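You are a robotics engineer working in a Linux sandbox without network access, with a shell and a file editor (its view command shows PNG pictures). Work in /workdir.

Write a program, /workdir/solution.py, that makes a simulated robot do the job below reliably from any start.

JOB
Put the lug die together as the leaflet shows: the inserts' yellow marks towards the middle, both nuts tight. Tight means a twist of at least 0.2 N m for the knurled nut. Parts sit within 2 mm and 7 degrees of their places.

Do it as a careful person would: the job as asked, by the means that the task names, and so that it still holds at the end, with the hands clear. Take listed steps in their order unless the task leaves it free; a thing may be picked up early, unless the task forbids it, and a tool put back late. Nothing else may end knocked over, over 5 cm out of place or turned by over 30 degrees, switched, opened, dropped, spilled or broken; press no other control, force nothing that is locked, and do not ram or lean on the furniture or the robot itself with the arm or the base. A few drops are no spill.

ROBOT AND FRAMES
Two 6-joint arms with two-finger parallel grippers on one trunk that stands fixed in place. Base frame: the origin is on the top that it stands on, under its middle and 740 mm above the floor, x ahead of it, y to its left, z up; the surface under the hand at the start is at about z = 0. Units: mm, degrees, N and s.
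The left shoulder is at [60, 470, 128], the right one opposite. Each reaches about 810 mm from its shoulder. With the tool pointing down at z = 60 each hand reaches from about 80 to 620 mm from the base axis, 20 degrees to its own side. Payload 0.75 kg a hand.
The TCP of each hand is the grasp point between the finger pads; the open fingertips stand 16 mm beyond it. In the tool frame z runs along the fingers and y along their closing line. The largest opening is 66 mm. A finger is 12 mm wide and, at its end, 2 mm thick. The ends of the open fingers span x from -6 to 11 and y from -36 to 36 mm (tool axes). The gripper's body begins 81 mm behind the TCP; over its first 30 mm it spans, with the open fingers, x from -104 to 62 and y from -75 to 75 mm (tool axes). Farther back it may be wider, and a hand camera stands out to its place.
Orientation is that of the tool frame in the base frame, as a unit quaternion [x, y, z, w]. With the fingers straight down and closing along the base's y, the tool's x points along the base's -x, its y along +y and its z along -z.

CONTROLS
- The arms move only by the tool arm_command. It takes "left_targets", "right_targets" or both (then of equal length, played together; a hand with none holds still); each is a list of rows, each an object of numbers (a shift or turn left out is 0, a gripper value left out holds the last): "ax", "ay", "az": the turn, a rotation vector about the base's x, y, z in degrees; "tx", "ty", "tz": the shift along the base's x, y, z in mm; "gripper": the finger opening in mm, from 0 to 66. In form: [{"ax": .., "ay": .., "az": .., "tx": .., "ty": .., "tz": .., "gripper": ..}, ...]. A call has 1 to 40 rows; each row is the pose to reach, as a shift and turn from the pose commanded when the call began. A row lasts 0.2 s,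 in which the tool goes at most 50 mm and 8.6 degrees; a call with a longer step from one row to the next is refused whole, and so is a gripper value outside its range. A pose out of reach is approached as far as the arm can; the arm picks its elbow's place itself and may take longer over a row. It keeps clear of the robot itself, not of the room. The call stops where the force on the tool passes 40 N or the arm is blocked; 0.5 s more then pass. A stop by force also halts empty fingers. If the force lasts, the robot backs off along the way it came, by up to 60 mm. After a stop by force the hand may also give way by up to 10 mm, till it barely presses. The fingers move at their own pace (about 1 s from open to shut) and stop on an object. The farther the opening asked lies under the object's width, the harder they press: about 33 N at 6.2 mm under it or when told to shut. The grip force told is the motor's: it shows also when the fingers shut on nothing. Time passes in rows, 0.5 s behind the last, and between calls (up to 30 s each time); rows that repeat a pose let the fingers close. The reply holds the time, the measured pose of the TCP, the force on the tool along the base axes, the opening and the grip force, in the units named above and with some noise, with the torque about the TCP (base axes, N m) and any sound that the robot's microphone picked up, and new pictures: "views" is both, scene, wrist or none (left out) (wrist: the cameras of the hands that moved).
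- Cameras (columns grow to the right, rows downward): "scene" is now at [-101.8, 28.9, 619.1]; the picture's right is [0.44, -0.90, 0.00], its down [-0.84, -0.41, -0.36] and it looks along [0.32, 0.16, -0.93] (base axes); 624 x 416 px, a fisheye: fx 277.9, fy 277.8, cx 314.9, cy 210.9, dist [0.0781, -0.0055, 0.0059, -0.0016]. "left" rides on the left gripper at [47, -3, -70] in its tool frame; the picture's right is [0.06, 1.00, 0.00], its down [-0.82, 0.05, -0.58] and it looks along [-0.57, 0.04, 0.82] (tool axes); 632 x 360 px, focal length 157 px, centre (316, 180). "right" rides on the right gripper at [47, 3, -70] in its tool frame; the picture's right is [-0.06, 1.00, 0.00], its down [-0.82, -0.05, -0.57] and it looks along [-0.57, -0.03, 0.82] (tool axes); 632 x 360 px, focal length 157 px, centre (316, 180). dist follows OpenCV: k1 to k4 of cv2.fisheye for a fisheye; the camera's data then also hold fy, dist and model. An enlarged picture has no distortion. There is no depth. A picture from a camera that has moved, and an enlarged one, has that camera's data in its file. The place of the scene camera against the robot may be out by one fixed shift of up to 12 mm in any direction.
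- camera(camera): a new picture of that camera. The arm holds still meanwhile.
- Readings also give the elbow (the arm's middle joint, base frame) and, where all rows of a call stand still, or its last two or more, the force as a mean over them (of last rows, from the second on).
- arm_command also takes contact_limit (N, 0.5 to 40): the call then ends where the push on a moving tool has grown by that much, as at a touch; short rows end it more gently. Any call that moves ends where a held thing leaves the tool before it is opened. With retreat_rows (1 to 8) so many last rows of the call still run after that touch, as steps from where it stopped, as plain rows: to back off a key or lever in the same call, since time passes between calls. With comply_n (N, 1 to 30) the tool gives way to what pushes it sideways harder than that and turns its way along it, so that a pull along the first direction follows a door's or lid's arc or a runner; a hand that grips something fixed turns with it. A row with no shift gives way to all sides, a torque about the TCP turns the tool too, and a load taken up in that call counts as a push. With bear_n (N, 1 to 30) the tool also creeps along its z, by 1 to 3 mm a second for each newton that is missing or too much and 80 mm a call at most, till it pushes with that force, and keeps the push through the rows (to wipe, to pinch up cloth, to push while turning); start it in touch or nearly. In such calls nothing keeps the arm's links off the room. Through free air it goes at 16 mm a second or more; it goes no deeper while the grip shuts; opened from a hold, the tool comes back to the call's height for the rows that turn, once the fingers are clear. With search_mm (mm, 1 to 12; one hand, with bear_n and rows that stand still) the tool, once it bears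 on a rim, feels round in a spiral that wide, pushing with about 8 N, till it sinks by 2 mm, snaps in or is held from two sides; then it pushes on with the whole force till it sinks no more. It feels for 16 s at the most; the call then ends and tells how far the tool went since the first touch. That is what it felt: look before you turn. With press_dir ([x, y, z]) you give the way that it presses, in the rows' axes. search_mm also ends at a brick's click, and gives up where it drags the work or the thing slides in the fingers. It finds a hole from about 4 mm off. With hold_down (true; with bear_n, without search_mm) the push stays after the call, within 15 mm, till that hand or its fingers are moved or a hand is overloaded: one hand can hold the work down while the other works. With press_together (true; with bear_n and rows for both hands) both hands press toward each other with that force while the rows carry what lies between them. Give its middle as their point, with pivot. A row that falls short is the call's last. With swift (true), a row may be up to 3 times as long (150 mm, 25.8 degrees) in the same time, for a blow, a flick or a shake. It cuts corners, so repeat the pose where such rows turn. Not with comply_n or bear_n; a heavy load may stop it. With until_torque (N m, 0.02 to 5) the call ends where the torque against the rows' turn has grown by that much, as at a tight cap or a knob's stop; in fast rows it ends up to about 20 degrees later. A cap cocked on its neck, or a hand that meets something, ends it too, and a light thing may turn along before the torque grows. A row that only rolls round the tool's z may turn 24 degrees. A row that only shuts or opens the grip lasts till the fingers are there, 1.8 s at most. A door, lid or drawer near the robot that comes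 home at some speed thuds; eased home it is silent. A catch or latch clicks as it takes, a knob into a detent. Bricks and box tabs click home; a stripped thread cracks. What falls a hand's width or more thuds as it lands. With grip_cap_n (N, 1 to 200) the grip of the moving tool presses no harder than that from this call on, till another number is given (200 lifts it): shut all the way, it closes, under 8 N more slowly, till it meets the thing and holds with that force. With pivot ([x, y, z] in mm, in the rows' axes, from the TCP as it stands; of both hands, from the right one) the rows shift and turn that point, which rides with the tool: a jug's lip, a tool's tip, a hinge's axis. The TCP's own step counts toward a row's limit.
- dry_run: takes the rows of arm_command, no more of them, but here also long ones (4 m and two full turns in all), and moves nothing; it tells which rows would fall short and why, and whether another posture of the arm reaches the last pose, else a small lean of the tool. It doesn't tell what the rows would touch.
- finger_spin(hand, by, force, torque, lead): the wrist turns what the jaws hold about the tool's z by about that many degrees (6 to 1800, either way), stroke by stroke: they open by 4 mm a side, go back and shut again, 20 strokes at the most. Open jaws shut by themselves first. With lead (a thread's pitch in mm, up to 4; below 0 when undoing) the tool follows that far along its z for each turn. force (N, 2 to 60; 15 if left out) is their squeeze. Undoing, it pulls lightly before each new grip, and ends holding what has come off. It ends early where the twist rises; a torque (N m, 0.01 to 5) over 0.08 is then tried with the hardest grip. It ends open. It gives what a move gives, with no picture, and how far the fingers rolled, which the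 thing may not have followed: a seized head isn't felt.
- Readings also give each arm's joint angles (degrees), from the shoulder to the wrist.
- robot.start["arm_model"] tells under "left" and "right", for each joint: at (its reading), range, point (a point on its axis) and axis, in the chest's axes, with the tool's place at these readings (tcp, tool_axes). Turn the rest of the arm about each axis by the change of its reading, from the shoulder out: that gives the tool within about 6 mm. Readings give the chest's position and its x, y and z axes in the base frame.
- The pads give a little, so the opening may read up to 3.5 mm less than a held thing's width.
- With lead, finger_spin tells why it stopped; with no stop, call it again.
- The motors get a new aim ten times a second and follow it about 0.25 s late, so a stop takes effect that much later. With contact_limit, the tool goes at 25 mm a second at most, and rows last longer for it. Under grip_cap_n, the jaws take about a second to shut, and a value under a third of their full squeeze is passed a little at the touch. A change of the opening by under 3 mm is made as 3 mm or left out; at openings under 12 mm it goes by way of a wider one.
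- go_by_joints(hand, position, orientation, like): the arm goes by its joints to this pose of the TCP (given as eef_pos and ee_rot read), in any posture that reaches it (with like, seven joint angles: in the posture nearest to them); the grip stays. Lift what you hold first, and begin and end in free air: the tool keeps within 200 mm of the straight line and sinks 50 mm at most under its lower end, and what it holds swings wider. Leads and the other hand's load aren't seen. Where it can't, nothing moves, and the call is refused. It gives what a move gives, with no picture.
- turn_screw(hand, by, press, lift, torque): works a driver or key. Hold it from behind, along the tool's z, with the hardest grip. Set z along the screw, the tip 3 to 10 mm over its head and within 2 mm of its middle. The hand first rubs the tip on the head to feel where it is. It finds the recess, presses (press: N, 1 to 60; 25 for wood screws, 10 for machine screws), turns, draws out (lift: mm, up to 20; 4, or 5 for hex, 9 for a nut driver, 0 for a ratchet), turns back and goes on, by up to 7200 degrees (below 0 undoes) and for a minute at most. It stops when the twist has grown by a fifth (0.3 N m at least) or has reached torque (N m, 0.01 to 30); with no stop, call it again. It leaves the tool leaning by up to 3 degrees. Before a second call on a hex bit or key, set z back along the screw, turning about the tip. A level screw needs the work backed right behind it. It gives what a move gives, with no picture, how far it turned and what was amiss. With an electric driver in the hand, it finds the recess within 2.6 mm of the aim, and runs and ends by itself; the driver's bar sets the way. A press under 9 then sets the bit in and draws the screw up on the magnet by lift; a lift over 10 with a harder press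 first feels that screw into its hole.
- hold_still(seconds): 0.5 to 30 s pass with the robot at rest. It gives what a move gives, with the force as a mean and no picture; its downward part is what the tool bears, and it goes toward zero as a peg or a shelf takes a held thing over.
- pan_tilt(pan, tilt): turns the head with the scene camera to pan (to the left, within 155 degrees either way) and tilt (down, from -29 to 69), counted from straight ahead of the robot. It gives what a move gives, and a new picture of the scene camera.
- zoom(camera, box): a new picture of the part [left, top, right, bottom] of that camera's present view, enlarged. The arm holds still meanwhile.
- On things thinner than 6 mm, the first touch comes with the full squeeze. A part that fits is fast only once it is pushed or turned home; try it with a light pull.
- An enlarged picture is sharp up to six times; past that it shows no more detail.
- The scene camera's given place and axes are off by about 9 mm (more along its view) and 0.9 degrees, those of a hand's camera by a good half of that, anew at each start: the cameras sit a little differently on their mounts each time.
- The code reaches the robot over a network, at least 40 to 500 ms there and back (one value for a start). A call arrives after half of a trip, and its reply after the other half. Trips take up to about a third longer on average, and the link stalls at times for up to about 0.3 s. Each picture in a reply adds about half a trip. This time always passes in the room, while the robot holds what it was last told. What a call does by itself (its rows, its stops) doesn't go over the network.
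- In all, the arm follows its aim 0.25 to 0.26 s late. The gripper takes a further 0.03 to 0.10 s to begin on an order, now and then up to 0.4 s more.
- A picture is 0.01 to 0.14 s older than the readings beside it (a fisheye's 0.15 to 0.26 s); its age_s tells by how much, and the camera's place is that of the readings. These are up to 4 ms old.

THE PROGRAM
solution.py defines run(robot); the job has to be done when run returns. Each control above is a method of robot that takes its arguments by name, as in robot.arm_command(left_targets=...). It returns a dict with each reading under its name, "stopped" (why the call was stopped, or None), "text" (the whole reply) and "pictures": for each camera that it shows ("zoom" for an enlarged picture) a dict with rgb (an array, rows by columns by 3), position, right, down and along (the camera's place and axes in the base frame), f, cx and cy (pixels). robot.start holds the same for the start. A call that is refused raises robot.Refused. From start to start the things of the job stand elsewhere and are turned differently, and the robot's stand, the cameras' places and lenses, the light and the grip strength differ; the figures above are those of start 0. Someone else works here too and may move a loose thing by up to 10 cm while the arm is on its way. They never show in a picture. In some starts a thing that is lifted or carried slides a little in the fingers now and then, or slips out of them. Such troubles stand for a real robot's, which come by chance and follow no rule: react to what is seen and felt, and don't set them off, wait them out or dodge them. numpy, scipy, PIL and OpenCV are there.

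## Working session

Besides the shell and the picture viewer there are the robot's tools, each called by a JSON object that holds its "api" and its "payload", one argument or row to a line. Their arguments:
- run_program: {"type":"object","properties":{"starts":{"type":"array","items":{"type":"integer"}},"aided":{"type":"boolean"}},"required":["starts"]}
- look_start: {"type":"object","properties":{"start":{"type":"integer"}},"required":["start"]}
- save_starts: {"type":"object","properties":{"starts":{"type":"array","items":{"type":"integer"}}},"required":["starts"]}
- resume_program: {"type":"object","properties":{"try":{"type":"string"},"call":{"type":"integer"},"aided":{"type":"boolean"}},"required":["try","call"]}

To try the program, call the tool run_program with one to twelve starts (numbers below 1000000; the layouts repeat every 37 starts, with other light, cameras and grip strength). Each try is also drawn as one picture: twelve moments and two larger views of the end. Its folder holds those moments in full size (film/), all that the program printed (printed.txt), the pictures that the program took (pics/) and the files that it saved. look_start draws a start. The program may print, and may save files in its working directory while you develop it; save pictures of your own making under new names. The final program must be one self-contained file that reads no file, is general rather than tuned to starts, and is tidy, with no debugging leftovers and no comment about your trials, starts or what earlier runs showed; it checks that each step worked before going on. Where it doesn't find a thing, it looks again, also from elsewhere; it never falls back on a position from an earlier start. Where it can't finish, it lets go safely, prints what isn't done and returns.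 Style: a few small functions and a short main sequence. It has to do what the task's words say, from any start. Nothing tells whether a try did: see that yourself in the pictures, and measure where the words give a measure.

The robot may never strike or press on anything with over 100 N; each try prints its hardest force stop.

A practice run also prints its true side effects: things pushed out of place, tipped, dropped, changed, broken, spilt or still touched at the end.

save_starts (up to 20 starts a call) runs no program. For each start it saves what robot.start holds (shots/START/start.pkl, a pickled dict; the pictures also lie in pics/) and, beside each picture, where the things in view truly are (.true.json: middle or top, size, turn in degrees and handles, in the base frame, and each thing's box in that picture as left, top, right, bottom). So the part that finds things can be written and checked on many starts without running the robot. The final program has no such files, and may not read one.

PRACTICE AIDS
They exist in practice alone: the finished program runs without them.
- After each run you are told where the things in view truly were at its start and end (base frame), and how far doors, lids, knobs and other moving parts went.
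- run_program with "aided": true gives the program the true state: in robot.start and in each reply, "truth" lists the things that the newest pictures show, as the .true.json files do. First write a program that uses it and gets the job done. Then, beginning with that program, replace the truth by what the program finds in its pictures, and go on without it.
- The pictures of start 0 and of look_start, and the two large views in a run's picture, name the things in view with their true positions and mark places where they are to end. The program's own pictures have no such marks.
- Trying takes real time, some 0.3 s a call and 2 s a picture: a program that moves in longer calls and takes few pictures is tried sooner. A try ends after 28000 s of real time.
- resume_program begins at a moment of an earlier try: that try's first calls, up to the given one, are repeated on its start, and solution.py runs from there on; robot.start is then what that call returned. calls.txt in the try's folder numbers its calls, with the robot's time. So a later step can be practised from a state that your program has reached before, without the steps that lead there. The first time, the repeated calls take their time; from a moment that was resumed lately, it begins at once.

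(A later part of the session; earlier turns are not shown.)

```bash
cd /workdir && cat src/z_dev.py mk.sh ed.py off.py
```

```text
# ================================================================ development hooks
import os, pickle, sys, time, traceback, json
np.set_printoptions(precision=2, suppress=True, linewidth=200)
class Rec:
    def __init__(s, robot):
        s.r, s.start, s.Refused, s.n, s.log, s.last, s.real = robot, robot.start, robot.Refused, 0, [], {}, 0
    def __getattr__(s, name):
        f = getattr(s.r, name)
        def g(**k):
            t = time.time(); o = f(**k); s.n += 1; s.real += time.time() - t; s.last.update(o)
            if 'sound' in o.get('text', '') or o.get('stopped') and 'search_mm' not in k:
                P('  !!', name, o.get('stopped'), [l for l in o['text'].split('\n') if 'sound' in l])
            if 'truth' in o and o.get('pictures'): s.truth = o['truth']
            if s.n % 50 == 0: pickle.dump(s.log, open('log.pkl', 'wb'))
            s.log.append((s.n, name, k, {a: b for a, b in o.items() if a not in ('pictures', 'text')}))
            return o
        return g
R = None; NF = [0]; TAG = ['']
def P(*a):
    with open('dev.txt', 'a') as f: print(f'[{R.n}]', *a, file=f)
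def draw(view, items):
    im = view.rgb[..., ::-1].copy()
    for k, (shape, T) in enumerate(items):
        for p in view.visible(shape, T)[1]: cv2.circle(im, tuple(np.round(p * 8).astype(int).tolist()), 4, [(255, 0, 255), (0, 255, 0)][k], -1, cv2.LINE_AA, 3)
    return im
_fit = View.fit; HOLD = []
def fit(s, shape, prior, sigma, reach=0, yaws=(0,)):
    pose, met = _fit(s, shape, prior, sigma, reach, yaws)
    if s.rgb.shape[0] < 400:
        who = sys._getframe(1).f_code.co_name
        if who == 'check_hold':
            HOLD.append((met, s, shape, prior, sigma, pose)); return pose, met
        NF[0] += 1; name = f'fits/{R.n:04d}_{NF[0]:03d}_{who}'
        os.makedirs('fits', exist_ok=True); cv2.imwrite(name + '.jpg', draw(s, [(shape, pose)]))
        if who != 'find': P(f'  fit {NF[0]} {who} met {met:.2f} n {len(s.visible(shape, pose)[0])} f {s.f:.0f}', untwist(inv(prior) @ pose))
        pickle.dump((R.n, s.f, s.centre, s.pose, [(b.__dict__, p) for b, p in s.blockers], shape.__dict__, prior, sigma, reach, yaws, pose, met), open(name + '.pkl', 'wb'))
        cv2.imwrite(f'fits/{R.n:04d}.png', s.rgb[..., ::-1])
    return pose, met
View.fit = fit
def wrap(owner, name, after=None, before=None):
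    f = getattr(owner, name) if owner else globals()[name]
    def g(*a, **k):
        n = R.n
        if before: before(*a, **k)
        o = f(*a, **k)
        if after: after(o, R.n - n, *a, **k)
        return o
    setattr(owner, name, g) if owner else globals().__setitem__(name, g)
def miss(arm, goal): return np.r_[arm.miss(goal), between(goal, arm.tool())[3:]]
GOAL = [None]; TRAIL = []
def sink_before(arm, goal, *a): GOAL[0] = goal; TRAIL.clear()
def sink_after(o, n, arm, goal, floor=0, gate=0):
    near = [m for m in TRAIL if abs(m[2] - gate) < 2.2]
    P(f'  sink {o:.2f} in {n}', miss(arm, goal), 'F', R.last[arm.side + '_wrist_force'], 'gate', ' '.join('%.1f@%.1f' % (norm(m[:2]), m[2] - gate) for m in near) if arm.load else '')
wrap(Arm, 'sink', sink_after, sink_before)
wrap(Arm, 'nudge', lambda o, n, arm, *a: GOAL[0] is not None and TRAIL.append(arm.miss(GOAL[0])))
wrap(Arm, 'wiggle', lambda o, n, arm, r: P(f'  wiggle {r} {o}', miss(arm, GOAL[0]), 'F', R.last[arm.side + '_wrist_force']))
wrap(Cell, 'put_down', None, lambda *a: P('PUTDOWN'))
wrap(Arm, 'grip', lambda o, n, arm, gap: P('  grip', gap, '->', arm.gap))
wrap(Arm, 'learn', lambda o, n, arm, s, p: len(s) > 7 and P('  learn', arm.error, 'rms %.2f' % arm.misfit(arm.error, s, p)[:-15].std()))
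wrap(Cell, 'pick', None, lambda c, arm, part, grasp, source: P('PICK', arm.side, part.name, untwist(source)[[0, 1, 5]], 'lean %.0f' % np.degrees(np.arcsin(grasp[0, 2])), 'q', arm.joints(source @ grasp).round(), 'st %.0f' % norm(arm.stretch(source @ grasp))))
wrap(Cell, 'put_in', None, lambda c, arm, seat, turn: P('PUT', seat.name, seat.place[:3, 3], 'turn %.0f' % untwist(turn)[5]))
wrap(Cell, 'survey', lambda o, n, c: P('SURVEY', len(c.things), [(t.name[:3], *untwist(t.pose)[[0, 1, 5]].round().astype(int).tolist()) for t in c.things]))
def held_note(o, n, cell, arm):
    met, s, shape, prior, sigma, pose = HOLD[0]; got = arm.tool() @ arm.load[1]
    best = max(HOLD, key=lambda h: h[0]); chosen = min(HOLD, key=lambda h: norm(h[5] - got)); NF[0] += 1; name = f'fits/{R.n:04d}_{NF[0]:03d}_hold'
    P(f'  hold {NF[0]} met {met:.2f} best {best[0]:.2f}', 'SLID' if chosen is not HOLD[0] else '', untwist(inv(prior) @ got), 'gap', arm.gap)
    cv2.imwrite(name + '.jpg', draw(s, [(shape, got)])); cv2.imwrite(f'fits/{R.n:04d}.png', s.rgb[..., ::-1])
    pickle.dump((R.n, s.f, s.centre, s.pose, [(b.__dict__, p) for b, p in s.blockers], shape.__dict__, prior, sigma, 0, (0,), got, met), open(name + '.pkl', 'wb'))
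    HOLD.clear()
wrap(Cell, 'check_hold', held_note)
wrap(Arm, 'roll', lambda o, n, arm, *a, **k: P('  roll %.0f T %.2f' % (arm.q[5], arm.torque), apply(arm.tool(), (0, 0, TIP))))
wrap(Cell, 'check_seat', None, lambda *a: P('CHECK'))
wrap(Cell, 'recover', None, lambda *a: P('RECOVER'))
def noisy(name):
    f = getattr(Cell, name)
    def g(*a):
        try: return f(*a)
        except Exception as e: P('TROUBLE', name, type(e).__name__, str(e)[:200]); raise
    setattr(Cell, name, g)
for name in ('fill', 'tighten', 'calibrate', 'recover', 'survey'): noisy(name)
_pt = photograph_table
def photograph_table(robot):
    view = _pt(robot); cv2.imwrite(f'map{R.n:04d}.png', view.rgb[..., ::-1]); pickle.dump((view.f, view.centre, view.pose), open(f'map{R.n:04d}.pkl', 'wb')); return view
def save(cell, seats, k):
    start = {a: b for a, b in cell.robot.start.items()}
    robot = cell.robot; cell.robot = None
    for a in cell.arms: a.robot = None
    import io
    class Pk(pickle.Pickler):
        def persistent_id(s, o):
            if isinstance(o, Kind): return ('kind', next(n for n in KINDS if KINDS[n] is o))
            if isinstance(o, type) and o.__name__ in ('Cell', 'Arm', 'Thing', 'Seat', 'Shape'): return ('cls', o.__name__)
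    with open(f'state{k:02d}.pkl', 'wb') as f: Pk(f).dump((cell, seats, k, robot.start, R.n))
    cell.robot = robot
    for a in cell.arms: a.robot = robot
def restore(path):
    class Up(pickle.Unpickler):
        def persistent_load(s, p): return KINDS[p[1]] if p[0] == 'kind' else globals()[p[1]]
    cell, seats, k, R.start, R.n = Up(open(path, 'rb')).load()
    cell.robot = R
    for a in cell.arms: a.robot = R
    for seat, new in zip(seats, leaflet_steps()): seat.gate, seat.drop = new.gate, new.drop
    return cell, seats, k
def run(robot):
    global R
    R = Rec(robot); t0 = time.time()
    try:
        if 'experiment' in globals(): experiment(R); pickle.dump(R.log, open('log.pkl', 'wb')); return
        if RESUME: cell, seats, first = restore(RESUME)
        else:
            cell, seats, first = Cell(R), leaflet_steps(), 0
            cell.attempt(cell.survey)
            for arm in cell.arms if LAST else (): cell.attempt(cell.calibrate, arm)
        steps = [(cell.fill, seat) for seat in seats] + [(cell.tighten, seat) for seat in seats[-2:]]
        for k in range(first, min(LAST, len(steps))):
            save(cell, seats, k); P(f'===== STEP {k} {steps[k][1].name} real {time.time() - t0:.0f} robot {R.real:.0f} sim {R.last.get("time_s")}')
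            cell.attempt(*steps[k])
        save(cell, seats, LAST); P('end of steps'); cell.park()
    except Exception:
        P(traceback.format_exc()[-700:]); print(traceback.format_exc()[-200:])
    pickle.dump(R.log, open('log.pkl', 'wb'))
#!/bin/bash
# usage: mk.sh LAST [RESUME_STATE]
cd /workdir; cat src/[a-e]_*.py src/z_dev.py > solution.py
echo "LAST = ${1:-99}" >> solution.py; echo "RESUME = '${2:+/workdir/runs/$2}'" >> solution.py
python3 -c "import ast;ast.parse(open('solution.py').read())" && wc -l solution.py
def rep(path, old, new, count=1):
    s = open(path).read()
    assert s.count(old) >= 1, (path, old)
    assert count != 1 or s.count(old) == 1, ('many', path, old)
    open(path, 'w').write(s.replace(old, new))
def sub(path, start, end, new):
    s = open(path).read(); a = s.index(start); b = s.index(end, a + 1) if end else len(s)
    open(path, 'w').write(s[:a] + new + s[b:])
A, B, C, D, E, Z = ['/workdir/src/' + n + '.py' for n in ('a_geometry', 'b_parts', 'c_vision', 'd_arm', 'e_job', 'z_dev')]
import sys,time,pickle,glob,os
for f in sorted(glob.glob('/workdir/src/[a-e]_*.py')): exec(open(f).read())
from mont import mont
np.set_printoptions(precision=2,suppress=True,linewidth=200)
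def mk(d):
    s=Shape(); s.__dict__.update(d); return s
def getfit(f):
    n,ff,c,pose,bl,sh,prior,sigma,reach,yaws,out,met=pickle.load(open(f,'rb'))
    v=View(dict(rgb=cv2.imread(os.path.dirname(f)+f'/{n:04d}.png')[...,::-1].copy(),f=ff,cx=c[0]+.5,cy=c[1]+.5),pose,[(mk(b),p) for b,p in bl])
    return v,mk(sh),prior,sigma,reach,yaws,out,met,n
def draw(view, items, scale=1):
    im = cv2.resize(view.rgb[..., ::-1].copy(),None,fx=scale,fy=scale,interpolation=cv2.INTER_CUBIC)
    for k, (shape, T) in enumerate(items):
        for p in view.visible(shape, T)[1]: cv2.circle(im, tuple(np.round(((p+.5)*scale-.5) * 8).astype(int).tolist()), 4, [(255, 0, 255), (0, 255, 0)][k%2], -1, cv2.LINE_AA, 3)
    return im
class FakeRobot:
    def __init__(s,start): s.start=start
def start_of(run):
    return pickle.load(open(f'/workdir/shots/{int(run.split("start")[1])}/start.pkl','rb'))
def load_state(path):
    class Up(pickle.Unpickler):
        def persistent_load(s, p): return KINDS[p[1]] if p[0] == 'kind' else globals()[p[1]]
    cell, seats, k, start, n = Up(open(path, 'rb')).load(); cell.robot = FakeRobot(start)
    if 'fixtures' in cell.__dict__:
        f=cell.__dict__.pop('fixtures'); a=sum(len(s.points()) for s in ROBOT[1:])+len(POLE.points())+4*30; b=len(LEAFLET.points()); w=len(WALL.points())
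        cell.standing=[s.points() for s in ROBOT]+[f[-2*w-b:-2*w],f[-2*w:-w],f[-w:]]
    for a in cell.arms: a.robot = cell.robot
    return cell, seats, k, n
def trace(run, a, b, side, point=(PAD,0,TIP)):
    cell=load_state(sorted(glob.glob(f'runs/{run}/state*.pkl'))[-1])[0]; arm=cell.arms[side=='right']; T0=None
    for n,name,k,o in pickle.load(open(f'runs/{run}/log.pkl','rb')):
        if a<=n<=b and side+'_eef_pos' in o:
            arm.read(o); T=arm.tool(); T0=T if T0 is None else T0
            rows=k.get(side+'_targets',[{}]); last=np.array([rows[-1].get(x,0) for x in ('tx','ty','tz')])
            print(n,'%.1f'%o['time_s'],len(rows),last,'p',apply(T,point),'rot',between(T0,T)[3:],'F',o[side+'_wrist_force'],o[side+'_finger_gap'])
```

```bash
cd /workdir && ls runs | tail -20; ls runs/028_start2; for s in 2 8 9; do echo == $s; grep -n "roll\|STEP 2[12]" runs/028_start$s/dev.txt | awk '{printf "%s %s %s %s| ", $1,$3,$4,$5}' | sed 's/[0-9]*:\[/[/g' | cut -c1-1800; echo; done
```

```text
024_start19
024_start2
024_start3
024_start5
024_start6
024_start7
024_start8
024_start9
025_start4
026_start0
026_start4
027_start4
028_start0
028_start19
028_start2
028_start5
028_start8
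028_start9
029_start5
030_start5
calls.txt
dev.txt
film
film.png
fits
log.pkl
map0019.pkl
map0019.png
map0122.pkl
map0122.png
map0531.pkl
map0531.png
pics
printed.txt
solution.py
state00.pkl
state01.pkl
state02.pkl
state03.pkl
state04.pkl
state05.pkl
state06.pkl
state07.pkl
state08.pkl
state09.pkl
state10.pkl
state11.pkl
state12.pkl
state13.pkl
state14.pkl
state15.pkl
state16.pkl
state17.pkl
state18.pkl
state19.pkl
state20.pkl
state21.pkl
state99.pkl
== 2
[1015] -160 T 0.07| [1018] 160 T 0.06| [1022] -160 T 0.03| [1025] 160 T 0.05| [1029] -159 T 0.04| [1032] 160 T 0.05| [1036] -160 T 0.08| [1039] 160 T 0.04| [1044] -160 T 0.04| [1047] 160 T 0.02| [1053] -160 T 0.06| [1056] 160 T 0.02| [1059] -82 T 0.35| [1060] -84 T 0.29| [1061] -89 T 0.45| [1065] STEP 21 nut| [1088] 160 T 0.05| [1091] -161 T 0.01| [1096] 160 T 0.05| [1099] -160 T 0.03| [1103] 160 T 0.04| [1106] -160 T 0.05| [1112] 160 T 0.06| [1115] -160 T 0.01| [1118] 160 T 0.03| [1121] -160 T 0.08| [1127] 160 T 0.09| [1130] -160 T 0.03| [1134] 78 T 0.37| [1135] 80 T 0.36| [1136] 84 T 0.54| 

== 8
[1277] -160 T 0.08| [1280] 160 T 0.01| [1286] -160 T 0.01| [1289] 160 T 0.02| [1295] -160 T 0.04| [1298] 160 T 0.01| [1304] -160 T 0.06| [1307] 159 T 0.09| [1310] -160 T 0.05| [1313] 160 T 0.02| [1318] -160 T 0.06| [1321] 160 T 0.06| [1326] -58 T 0.27| [1327] -60 T 0.34| [1328] -64 T 0.37| [1329] -69 T 0.47| [1333] STEP 21 nut| [1358] 159 T 0.09| [1361] -159 T 0.07| [1364] 160 T 0.05| [1367] -160 T 0.01| [1370] 160 T 0.08| [1373] -160 T 0.01| [1379] 160 T 0.03| [1382] -160 T 0.02| [1386] 160 T 0.04| [1389] -159 T 0.02| [1393] 160 T 0.05| [1396] -160 T 0.03| [1400] 107 T 0.36| [1401] 109 T 0.34| [1402] 113 T 0.49| 

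== 9
[1060] -160 T 0.06| [1063] 160 T 0.00| [1068] -160 T 0.05| [1071] 160 T 0.01| [1077] -159 T 0.07| [1080] 160 T 0.03| [1085] -160 T 0.07| [1088] 160 T 0.00| [1094] -160 T 0.06| [1097] 160 T 0.04| [1100] -160 T 0.05| [1103] 160 T 0.04| [1106] -77 T 0.45| [1107] -79 T 0.24| [1108] -82 T 0.48| [1112] STEP 21 nut| [1135] 160 T 0.08| [1138] -160 T 0.03| [1144] 160 T 0.11| [1147] -160 T 0.04| [1151] 160 T 0.04| [1154] -160 T 0.00| [1157] 160 T 0.09| [1160] -160 T 0.02| [1163] 160 T 0.06| [1166] -160 T 0.03| [1171] 160 T 0.05| [1174] -161 T 0.06| [1179] 62 T 0.07| [1180] 65 T 0.47| 
```

```bash
cd /workdir && cat fz.py wg.py hs.py bias.py hl.py mm.py pl1.py | head -150
```

```text
from tr import *
def sinks(run):
    L=open(f'runs/{run}/dev.txt').read().split('\n'); log={n:(name,k,o) for n,name,k,o in pickle.load(open(f'runs/{run}/log.pkl','rb'))}
    name=None
    for l in L:
        m=re.search(r'STEP (\d+) (.*) real',l)
        if m: name=m[2]
        m=re.match(r'\[(\d+)\]   sink (\S+) in (\d+).*gate (.*)',l)
        if m:
            n,c=int(m[1]),int(m[3]); 
            if not c: continue
            side='left' if 'left_targets' in log[n][1] else 'right'
            z=np.array([log[i][2][side+'_eef_pos'][2] for i in range(n-c+1,n+1)]); F=[log[i][2][side+'_wrist_force'][2] for i in range(n-c+1,n+1)]
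            yield name,n,side,z-z[-1]+float(m[2]),F,log[n][2][side+'_gripper_force']>5
if __name__=='__main__':
    rise={s.name:s.rise for s in leaflet_steps()}
    for run in sys.argv[2:]:
        for name,n,side,h,F,loaded in sinks(run):
            if loaded and re.search(sys.argv[1],name): print(run[9:],n,side[0],name[:8],' '.join('%.0f:%.0f'%(a-rise[name],b) for a,b in zip(h,F)))
from fz import *
rise={s.name:s.rise for s in leaflet_steps()}
import collections
D=collections.defaultdict(list)
for run in sys.argv[1:]:
    S={n:(name,h,F,ld) for name,n,side,h,F,ld in sinks(run)}; cur=None
    for l in open(f'runs/{run}/dev.txt'):
        m=re.match(r'\[(\d+)\]   sink',l)
        if m and int(m[1]) in S and S[int(m[1])][3]:
            name,h,F,_=S[int(m[1])]; cur=['%s:%s %.0f F%+.0f'%(run.split('start')[1],m[1],h[-1]-rise[name],F[-1]-max(F[:3])),name,0]
        m=re.match(r'\[(\d+)\]   wiggle (\S+) (\w+)',l)
        if m:
            if m[3]=='True': D[cur[1]].append(cur[0]+' ok'+m[2])
            elif m[2]=='3.5': D[cur[1]].append(cur[0]+' NO')
for k,v in D.items(): print(k,'|',' | '.join(v if k!='washer' else v[-3:]))
import re,sys,collections
D=collections.defaultdict(list)
for run in sys.argv[2:]:
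    on=None
    for l in open(f'runs/{run}/dev.txt'):
        m=re.search(r'PICK (\w+) (.*?) \[.*lean (\S+)',l)
        if m: on=(m[2],m[1][0],m[3])
        m=re.match(r'\[(\d+)\]   hold \d+ met (\S+) best (\S+) (SLID)? *\[(.*)\] gap (\S+)',l)
        if m and on:
            v=[float(x) for x in m[5].split()]
            D[on[0]].append('%s:%s %s%s %s/%s%s(%.1f %.1f %.1f %.0f)'%(run.split('start')[1],m[1],on[1],on[2],m[2][2:],m[3][2:],'S' if m[4] else '',v[0],v[1],v[2],v[4])); on=None
for k,v in D.items():
    if re.search(sys.argv[1],k): print(k); print('  '+' | '.join(v))
from tr import *
import collections
HALF={'ejector pin':25.5,'core pin':12,'washer':1,'sprue cone':15,'nut':11,'rail':17,'ejector plate':5,'holder plate':7,'runner block':8,'insert':8,'spring':11.5}
out=collections.defaultdict(list); seats=leaflet_steps()
for run in sys.argv[1:]:
    cell=load_state(sorted(glob.glob(f'runs/{run}/state*.pkl'))[-1])[0]
    log={n:(name,k,o) for n,name,k,o in pickle.load(open(f'runs/{run}/log.pkl','rb'))}; hold=None
    for l in open(f'runs/{run}/dev.txt'):
        m=re.search(r'STEP (\d+)',l)
        if m: seat=seats[min(int(m[1]),19)]
        m=re.match(r'\[(\d+)\]   hold ',l)
        if m: hold=int(m[1])
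        m=re.match(r'\[(\d+)\]   sink \S+ in (\d+) \[(.*?)\]',l)
        if m and hold and int(m[2]):
            n,c=int(m[1]),int(m[2]); arm=cell.arms['right_targets' in log[n][1]]
            v,sh,prior,_,_,_,got,*_=getfit(glob.glob(f'runs/{run}/fits/{hold:04d}_*_hold.pkl')[0])
            zb=getfit(sorted(glob.glob(f'runs/{run}/fits/{hold+1:04d}_*_locate.pkl'))[0])[6]
            arm.read(log[hold-1][2]); held=inv(arm.tool())@got; held0=inv(arm.tool())@prior; hold=None
            arm.read(log[n][2]); goal=(arm.tool()@held)[:3,3]-np.array(m[3].split(),float)[:3]; d=[]
            for i in range(n-c+1,n+1):
                if 'truth' not in log[i][2]: continue
                arm.read(log[i][2]); T=arm.tool(); th=things(log[i][2]['truth'])
                if (T@held)[2,3]-goal[2]<seat.rise+1.5: break
                p=apply(T@held,(0,0,HALF[seat.name]))
                me=[t for t in th if t['name']==NAMES.get(seat.name,seat.name) and norm(np.array(t['centre'])-p)<8]
                g=seat.guide; gn=NAMES.get(g.name,g.name) if g else 'die base'; rel=(inv(g.place)@seat.place if g else seat.place)[:3,3]
                holes=[apply(at(*t['centre'][:2],0,t['yaw']+f),rel) for t in th if t['name']==gn for f in (0,180)]
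                if not me or not holes: continue
                h=min(holes,key=lambda h:norm(h[:2]-goal[:2]))
                if norm(h[:2]-goal[:2])>5: continue
                e=(np.array(me[0]['centre'])-h)[:2]-(p-goal)[:2]; ux=T[:2,0]/norm(T[:2,0])
                sh=((T@held)[:2,3]-(T@held0)[:2,3])@ux
                d.append((e@ux,e@(-ux[1],ux[0]),me[0]['centre'][2]-p[2],zb[2,3],sh))
            if d: out[seat.name].append(np.mean(d,0))
for k,v in out.items(): v=np.array(v); print('%-14s'%k,len(v),'mean ex ey dz zb holdshift',v.mean(0),'sd',v.std(0))
import json,glob,numpy as np
for s in range(20):
    f=glob.glob(f'shots/{s}/pics/*scene*.true.json')
    if not f: continue
    t=json.load(open(f[0])); t=t.get('things',t) if isinstance(t,dict) else t
    out=[]
    for name in ('holder plate','die base'):
        h=[x for x in t if x['name']==name]
        if not h: out.append(name+' ?'); continue
        x,y,_=h[0]['centre']; o='%s (%d %d %d)'%(name[:4],x,y,h[0]['yaw'])
        for sy in (470,-470):
            b=np.degrees(np.arctan2(y-sy,x-60)); o+=' %s d%d a%d'%('LR'[sy<0],np.hypot(x-60,y-sy),abs((h[0]['yaw']-b+90)%180-90))
        out.append(o)
    print(s,' || '.join(out))
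from off import *
def M(arm,q):
    *links,tool=arm.links(q+arm.error[:6]); sh=arm.pivots[1]
    pts=[apply(links[1],arm.pivots[2]),apply(tool,(0,0,-200)),apply(tool,(3,0,11))]
    u=(pts[1]-sh)[:2]; u/=norm(u); x=np.array([(p-sh)[:2]@u for p in pts]); return x, x@(.95,1.3,1.12)/1000*9.81
for run,qs in (('028_start5',[('stuck',50.3,37.2,79.8,20.6,39,-43),('stuck',50.3,38.4,57.4,20.6,89.3,-43),('free',50.3,37.5,57.3,20.6,96.7,-43)]),
  ('028_start19',[('stuck',57.9,39,70.6,0,60.5,-12),('stuck',58,39.1,56.5,0,77.5,-11),('free',57.8,39.2,58.3,-.6,86.6,-11)]),
  ('028_start2',[('free',59.2,35.9,75.5,7.8,55.4,-30),('free',59.2,34,68,7,64,-30)]),('028_start9',[('free',54.8,31.7,82.2,6,54.8,-21)])):
    arm=load_state(f'runs/{run}/state09.pkl')[0].arms[1]
    for tag,*q in qs: x,m=M(arm,np.array(q)); print(run,tag,x.round(),'%.2f'%m,arm.error[1:3])
from off import *
def dry(path):
    cell,_,k,n=load_state(path); seats=leaflet_steps(); out=[]; t0=time.time()
    for t in cell.things: t.kind=KINDS[t.name]
    for seat in seats:
        pose=cell.base.pose@raised(seat.place,seat.drop); relay=''
        parts=sorted(cell.named(seat.name),key=lambda p:norm(p.pose[:3,3]-pose[:3,3]))
        (c,arm,g,src),part=min(((cell.plan(p,pose),p) for p in parts[:2]),key=lambda e:e[0][0])
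        if not arm:
            for spot in cell.free_spots(part,pose):
                c1,arm,g,src=cell.plan(part,spot)
                if arm: break
            if not arm: out.append(seat.name[:3]+' NONE'); continue
            relay='R%.0f:'%norm(arm.stretch(src@g))
            (part.host.guests if part.host else cell.things).remove(part); part.host=None; part.place=spot; cell.things.append(part)
            c,arm,g,src=cell.plan(part,pose)
        c2,tg=cell.best_turn(arm,part,pose,g,cell.obstacles(pose,part)); lean=np.degrees(np.arcsin(g[0,2]))
        out.append(f"{seat.name[:2]}{relay}{arm.side[0].upper()}{abs(lean):.0f}/{norm(arm.stretch(src@g)):.0f}/{norm(arm.stretch(tg@g)):.0f}/{c2:.0f}")
        (part.host.guests if part.host else cell.things).remove(part); part.host=cell.base; part.place=seat.place; cell.base.guests.append(part); seat.part=part
    for seat in seats[-2:]:
        over=at(*seat.place[:2,3],NUT_SEATED+13.5)@DOWN@at(z=-TIP)
        out.append('arc'+str([len(cell.free_arc(a,seat.part,cell.base.pose@over)) for a in cell.arms]))
    print(path[9:-12],'%.0fs'%(time.time()-t0),' '.join(out))
for p in sys.argv[1:]: dry(p)
```

```bash
cd /workdir && python3 fz.py 'rail|holder' 028_start2 028_start8 028_start9 028_start0 028_start19 | cut -c1-330
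```

```text
2 170 l rail 13:1 6:1 4:1 2:0 1:0 1:-0 0:0 -3:0 -6:-0 -9:2 -10:2 -14:0 -17:2 -22:1 -27:1 -30:0 -35:1 -38:2 -42:1 -47:0 -50:1 -55:2 -59:2 -62:0 -66:2 -69:12 -68:14
2 204 l rail 9:-1 6:-1 6:-0 6:-0 2:-0 1:1 -1:0 -1:-0 -1:1 -3:-0 -4:1
2 206 l rail -6:1
2 208 l rail -9:1
2 225 l rail -17:1 -19:0 -21:1 -26:0 -29:2 -33:2 -37:2 -41:2 -47:1 -50:1 -53:1 -56:1 -61:0 -63:1 -68:7 -68:11
2 573 r holder p 19:-2 11:-1 6:-2 2:-3 1:-2 1:-2 1:-2 0:-2 -1:-1 -2:-1 -2:-4 -7:-3 -11:-1 -14:-1 -18:-1 -21:-2 -22:2 -30:-1 -32:2 -35:10 -35:15
8 151 l rail 12:-0 11:1 4:0 4:1 2:1 2:1 1:2 0:1 -1:-0 -2:2 -5:0 -9:2 -13:2 -17:0 -20:1 -24:2 -27:2 -32:2 -37:2 -41:2 -45:2 -49:2 -53:0 -58:1 -61:1 -64:2 -68:2 -68:14
8 205 l rail 15:1 9:1 5:2 4:2 1:1 1:2 0:1 -0:1 -2:1 -5:1 -11:2 -14:2 -17:3 -21:2 -23:0 -29:-0 -33:1 -37:2 -39:2 -42:2 -46:2 -50:1 -54:2 -58:2 -60:3 -63:3 -67:2 -68:9
8 654 r holder p 14:-4 11:-4 9:-3 7:-3 5:-3 4:-2 3:-2 2:-6 1:-6 1:-3 -1:-3 -1:-3 -2:-2 -3:-1 -5:-1 -9:-1 -14:-2 -18:-2 -19:10 -19:15
8 680 r holder p 4:-4 0:-6 -1:-5 -1:-5 -1:-6 -1:-4 -2:-5 -3:-4 -5:-4 -7:-3 -9:-3 -11:-2 -13:-3 -16:-2 -18:-2 -18:0
8 700 r holder p 7:-5 6:-4 5:-4 3:-2 1:1 1:-1 1:-0 1:-1 1:1 1:3
8 718 r holder p 6:-5 3:-6 2:-5 1:-5 0:-5 0:-6 1:-7 1:-6
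8 748 r holder p 6:-4 5:-4 4:-4 2:-4 2:-4 1:-4 0:-5 -1:-3 -1:-3 -1:-4 -2:-3 -3:-4 -5:-3 -7:-3 -9:-2 -12:-1 -14:-1 -17:-1 -20:9 -20:16
8 802 r holder p 7:-5 5:-4 4:-4 3:-5 3:-4 2:-3 2:-2 1:-4 -0:-3 -1:-3 -2:-2 -2:-4 -2:-2 -3:-3 -4:-1 -6:-1 -10:-2 -14:-1 -19:-0 -23:-1 -26:-0 -31:-0 -33:2 -34:7
9 133 l rail 11:-0 7:1 6:2 3:1 2:1 2:1 1:1 1:1 1:1 -0:2 -1:2 -2:2 -6:2 -9:2 -14:1 -18:-1 -21:7 -21:17
9 137 l rail -32:0
9 141 l rail -37:1
9 145 l rail -40:1
9 171 l rail 19:1 12:1 6:-1 4:1 4:1 1:1 0:2 -1:2 -2:2 -3:1 -6:3 -11:2 -15:1 -19:2 -21:14 -21:16
9 185 l rail -31:2 -34:2 -37:2 -41:2 -46:2 -49:3 -52:3 -57:2 -61:2 -64:2 -68:8 -68:17
9 226 l rail 10:-0 8:2 5:1 4:1 1:0 1:-0 1:0 -0:1 -1:1 -3:1 -6:1 -9:2 -13:2 -14:2 -17:2 -20:6 -20:10
9 249 l rail 11:0 7:-0 5:-3 5:-4 5:-1 5:0 3:1 2:0 -0:3 -0:1 -0:-5 0:-5 0:-3
9 251 l rail -2:0
9 253 l rail -6:1
9 255 l rail -11:2
9 272 l rail 17:1 7:-0 7:-1 4:0 3:1 3:-2 3:-3 3:-1 3:-1
9 311 l rail 20:2 12:1 7:1 5:0 5:1 2:2 2:1 1:1 -2:1 -5:1 -8:2 -11:2 -15:1 -20:8 -23:4 -27:2 -31:2 -34:3 -38:2 -41:2 -45:1 -48:2 -52:3 -56:2 -60:3 -63:2 -67:3 -68:9 -68:11
9 627 r holder p 19:-2 12:-2 7:-2 4:-2 3:-3 -0:1 -1:2 -1:5 -1:-0 -2:-3 -3:-2 -6:-2 -11:-2 -14:-3 -18:-2 -21:5 -23:2 -24:10 -24:16
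9 631 r holder p -35:8
0 150 l rail 11:0 7:1 4:0 4:0 3:0 1:2 -0:1 -2:2 -2:3 -3:0 -6:2 -9:1 -11:2 -15:2 -18:1 -22:2 -26:2 -30:2 -34:2 -37:1 -42:1 -46:2 -49:2 -52:2 -56:2 -59:2 -64:2 -68:2 -69:11 -69:10
0 204 r rail 16:1 11:2 5:1 3:2 1:1 0:2 -1:1 -1:2 -3:1 -7:2 -12:-2 -15:2 -19:1 -22:2 -26:2 -30:2 -33:3 -38:2 -41:2 -45:2 -49:3 -53:2 -57:3 -61:1 -65:1 -68:10 -69:14
0 587 r holder p 17:-2 10:-2 2:-6 1:-5 0:-7 -1:-8 -1:-7 -2:-6 -3:1
0 594 r holder p -7:-1 -11:1 -14:1 -18:0 -19:13 -19:19
0 623 r holder p 18:-3 12:-3 6:-2 2:-4 1:-2 1:-2 -1:-2 -2:-3 -3:-2 -6:-2 -10:-2 -14:-2 -18:-2 -22:-1 -26:-3 -30:-2 -32:-2 -34:9 -35:16
19 134 r rail 16:0 10:1 6:2 3:2 1:2 0:1 -0:5 -0:6 -0:3 -0:4
19 141 r rail -7:2 -12:1 -15:2 -18:2 -20:8 -20:12
19 181 r rail 15:2 9:2 5:2 3:2 1:2 1:2 0:1 -0:3 -0:2 -1:4 -2:2 -6:2 -9:2 -14:2 -18:2 -22:1 -26:3 -30:3 -34:2 -37:2 -39:3 -43:4 -45:3 -50:4 -55:4 -59:4 -62:4 -66:5 -68:14 -69:22
19 219 l rail -29:0 -37:-0 -42:2 -49:1 -57:1 -60:-0 -63:-0 -65:1 -66:-0 -66:-1 -67:-1 -68:-1 -72:1 -72:10
19 260 r rail 11:0 7:1 4:1 2:0 1:1 1:2 -1:2 -3:2 -6:1 -10:2 -14:2 -18:2 -21:14 -21:24
19 297 r rail 12:0 8:1 4:1 1:-0 1:-0 -0:1 -0:1 -2:1 -3:2 -6:1 -10:1 -14:1 -18:2 -21:13 -26:1 -30:1 -35:2 -39:2 -42:3 -46:2 -50:2 -54:3 -58:2 -62:2 -64:2 -68:3 -69:24
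19 652 r holder p 11:-4 6:-3 5:-2 4:-3 2:-3 2:-2 1:-2 1:-2 -0:-2 -1:-3 -2:-2 -3:-3 -6:-2 -9:-1 -14:-1 -19:-2 -22:-2 -26:-2 -31:-0 -34:2 -35:12 -35:24
```

```bash
cd /workdir && grep -n -A22 "def feel" src_024/d_arm.py; grep -n -A22 "def work_in\|def put_in" src_024/e_job.py; python3 hl.py
```

```text
227:    def put_in(self, arm, seat, turn):
228-        height = seat.gate - seat.place[2, 3]
229-        for _ in range(4):
230-            goal = self.aim_at(arm, seat, turn)
231-            arm.move(raised(goal, max(height + 8, height_over(arm, goal))))
232-            arm.settle(raised(goal, height + 2), .45)
233-            if work_in(arm, goal, seat.leeway):
234-                break
235-            arm.move(raised(goal, height + 10))
236-        else:
237-            raise Trouble(f'the {seat.name} does not go in')
238-        part = seat.part = let_go(arm)
239-        part.host, part.place = self.base, seat.place
240-        self.base.guests.append(part)
241-
242-    def check_seat(self, arm, seat):
243-        pose, view = self.locate(arm, self.base, apply(self.base.pose, seat.place[:3, 3]))
244-        place, met = self.locate_guest(view, pose, seat.part, (1, 1, 1, 1, 1, 2))
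245-
246-    def move_closer(self, part, pose, rise):
247-        """Sets the part down on a free spot from which one arm can bring it to pose."""
248-        spots = [at(x, y) for x, y in product(range(90, 400, 30), range(-240, 241, 30))]
249-        points = np.vstack([self.obstacles(spot, part) for spot in (at(250, -160), at(250, 160), at(100))])
--
400:def work_in(arm, goal, leeway):
401-    """Lowers the load, feeling for the way where it is held up; tells whether it has got home."""
402-    for feels_left in (2, 1, 0):
403-        height = sink(arm, goal)
404-        if height < leeway or not feels_left:
405-            return height < leeway
406-        lower = feel(arm, goal)
407-        if lower < leeway or lower > height - 1.8:
408-            return lower < leeway
409-        goal = raised(arm.tool(), -lower)
410-
411-
412-def let_go(arm):
413-    """Eases off the push, opens the fingers and lifts them clear; gives the part."""
414-    part = arm.load[0]
415-    arm.follow([arm.q], True)
416-    arm.grip(opening(part.kind))
417-    arm.load = None
418-    arm.move(raised(arm.tool(), hover(part.kind)))
419-    return part
420-
421-
422-def rolled(arm, pose, angle):
0 hold (402 -91 112) L d657 a9 R d510 a64 || die  (222 -64 106) L d558 a0 R d437 a37
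1 hold (406 -55 -91) L d628 a34 R d540 a38 || die  (283 34 -87) L d489 a24 R d551 a26
2 hold (332 18 88) L d527 a33 R d558 a27 || die  (229 -40 -90) L d537 a18 R d462 a21
3 hold (254 12 -99) L d497 a31 R d519 a12 || die  (135 37 -87) L d439 a6 R d512 a11
4 hold (413 386 22) L d362 a35 R d925 a45 || die  (220 13 -81) L d484 a10 R d508 a27
5 hold (404 13 -104) L d572 a50 R d592 a21 || die  (188 -11 87) L d497 a17 R d476 a12
6 hold (432 -12 -84) L d608 a31 R d590 a45 || die  (231 -34 -108) L d532 a36 R d468 a3
7 hold (392 -42 90) L d610 a32 R d541 a37 || die  (206 -53 2) L d542 a76 R d441 a68
8 hold (268 -44 85) L d554 a27 R d474 a21 || die  (117 -27 -82) L d500 a1 R d446 a15
9 hold (349 -23 -109) L d571 a49 R d532 a13 || die  (214 0 -83) L d494 a11 R d494 a25
10 hold (411 -34 -106) L d614 a50 R d559 a22 || die  (290 -24 -92) L d544 a26 R d501 a25
11 hold (404 -49 -65) L d622 a8 R d543 a64 || die  (244 35 -98) L d472 a30 R d537 a12
12 hold (427 -40 -98) L d628 a43 R d565 a32 || die  (223 1 -108) L d496 a37 R d498 a1
13 hold (387 39 2) L d541 a54 R d604 a55 || die  (232 -27 -79) L d525 a8 R d475 a32
14 hold (399 -73 -96) L d640 a37 R d522 a34 || die  (256 0 -90) L d509 a22 R d509 a22
15 hold (409 272 3) L d401 a32 R d819 a61 || die  (206 -17 -79) L d508 a5 R d475 a28
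16 hold (426 -19 91) L d610 a35 R d580 a40 || die  (256 0 -90) L d509 a22 R d509 a22
17 hold (335 -37 -90) L d576 a28 R d512 a32 || die  (222 39 -90) L d460 a20 R d534 a17
18 hold (358 -55 -89) L d603 a28 R d510 a36 || die  (217 16 -80) L d480 a9 R d510 a27
19 hold (353 11 -115) L d544 a57 R d563 a6 || die  (8 -160 -92) L d632 a2 R d314 a11
```

```bash
cd /workdir && python3 wg.py 028_start2 028_start8 028_start9 028_start0 028_start19 028_start5 | cut -c1-1200; grep -h "STEP" runs/028_start9/dev.txt | awk '{print $1,$4,$5,$(NF-4),$(NF-2),$NF}' | tr '\n' '|'
```

```text
rail | 2:204 -4 F+1 ok1.5 | 2:206 -6 F+0 ok1.5 | 2:208 -9 F+0 ok1.5 | 9:133 -21 F+15 ok3.5 | 9:137 -32 F+0 ok3.5 | 9:141 -37 F+0 ok3.5 | 9:145 -40 F+0 NO | 9:171 -21 F+15 ok2.5 | 9:226 -20 F+9 NO | 9:249 0 F-3 ok1.5 | 9:251 -2 F+0 ok1.5 | 9:253 -6 F+0 ok1.5 | 9:255 -11 F+0 ok1.5 | 9:272 3 F-2 NO | 19:134 -0 F+2 ok1.5 | 19:141 -20 F+10 NO | 19:260 -21 F+22 NO | 5:187 -20 F+9 NO | 5:204 2 F+1 NO | 5:224 0 F-4 NO | 5:243 -1 F-1 ok1.5 | 5:245 -4 F+0 ok1.5 | 5:247 -8 F+0 ok1.5 | 5:249 -12 F+0 ok1.5 | 5:270 -1 F-4 ok2.5 | 5:273 -4 F+0 ok2.5 | 5:276 -7 F+0 ok1.5 | 5:278 -10 F+0 ok1.5 | 5:313 1 F-0 NO
spring | 2:455 -2 F-2 ok1.5 | 8:605 -2 F+1 ok1.5 | 19:547 -3 F+2 ok3.5 | 5:620 3 F+8 NO | 5:640 3 F+8 NO
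runner block | 2:609 1 F-1 ok1.5 | 2:611 -3 F+0 ok1.5 | 8:838 -3 F-1 ok1.5 | 9:664 2 F-0 ok1.5 | 0:658 2 F-1 ok1.5 | 0:663 -1 F-1 ok1.5
insert | 2:643 3 F-1 NO | 8:870 1 F-1 ok1.5 | 0:702 0 F+3 NO | 0:722 -0 F+3 NO
core pin | 2:785 0 F+0 ok1.5 | 2:789 -3 F+0 ok1.5 | 2:822 1 F+1 NO | 8:995 2 F+10 NO | 8:1013 2 F-1 NO | 8:1033 0 F+8 ok1.5 | 0:855 -3 F+12 NO | 0:879 -5 F+11 NO | 0:900 -5 F+13 NO | 0:923 -5 F+15 NO | 0:944 4 F+15 ok2.5 | 0:950 1 F-1 ok3.5 | 0:991 1 F+12 NO | 0:1012 4 F+11 ok3.5
ejector pin | 8:376 0 F+7 NO | 8:396 0 F+6 NO | 8:415 0 F+11 NO | 8:436 0 F+9 NO | 8:456 -0 F+10 ok2.5 | 9:391 -1 F-1 ok1.5
holder plate | 8:654 -19 F+18 NO | 8:680 -18 F+4 NO | 8:700 1 F+6 NO | 8:718 1 F-1 NO | 8:748 -20 F+20 NO | 9:627 -24 F+18 ok3.5 | 0:587 -3 F+3 ok1.5 | 0:594 -19 F+18 NO
sprue cone | 8:960 1 F+7 ok1.5 | 9:787 1 F-3 NO
washer | 0:1531 1 F+4 NO | 0:1550 -0 F+4 NO | 0:1570 -1 F+3 NO
nut | 8:1193 -0 F-1 NO | 9:1033 -0 F+7 ok1.5 | 9:1035 -3 F+0 ok1.5 | 19:1115 -5 F+13 ok2.5
ejector plate | 0:244 -1 F+1 ok1.5 | 0:246 -3 F+0 ok1.5 | 0:248 -6 F+0 NO
[90] 0 rail 144 131 175.1|[188] 1 rail 363 348 336.1|[314] 2 ejector 645 628 522.3|[356] 3 ejector 707 689 579.4|[399] 4 ejector 776 756 650.9|[436] 5 ejector 832 810 705.9|[475] 6 ejector 891 868 766.0|[516] 7 spring 955 931 827.8|[552] 8 spring 1022 995 883.8|[586] 9 holder 1076 1049 934.7|[634] 10 runner 1217 1188 1009.4|[674] 11 insert 1297 1267 1074.5|[718] 12 insert 1430 1398 1144.8|[756] 13 sprue 1501 1468 1198.2|[814] 14 core 1636 1602 1292.6|[852] 15 core 1708 1672 1349.2|[889] 16 washer 1781 1744 1402.9|[929] 17 washer 1900 1861 1461.3|[965] 18 nut 1993 1953 1514.0|[1002] 19 nut 2070 2028 1569.2|[1040] 20 nut 2158 2114 1623.6|[1112] 21 nut 2664 2619 1776.9|
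```

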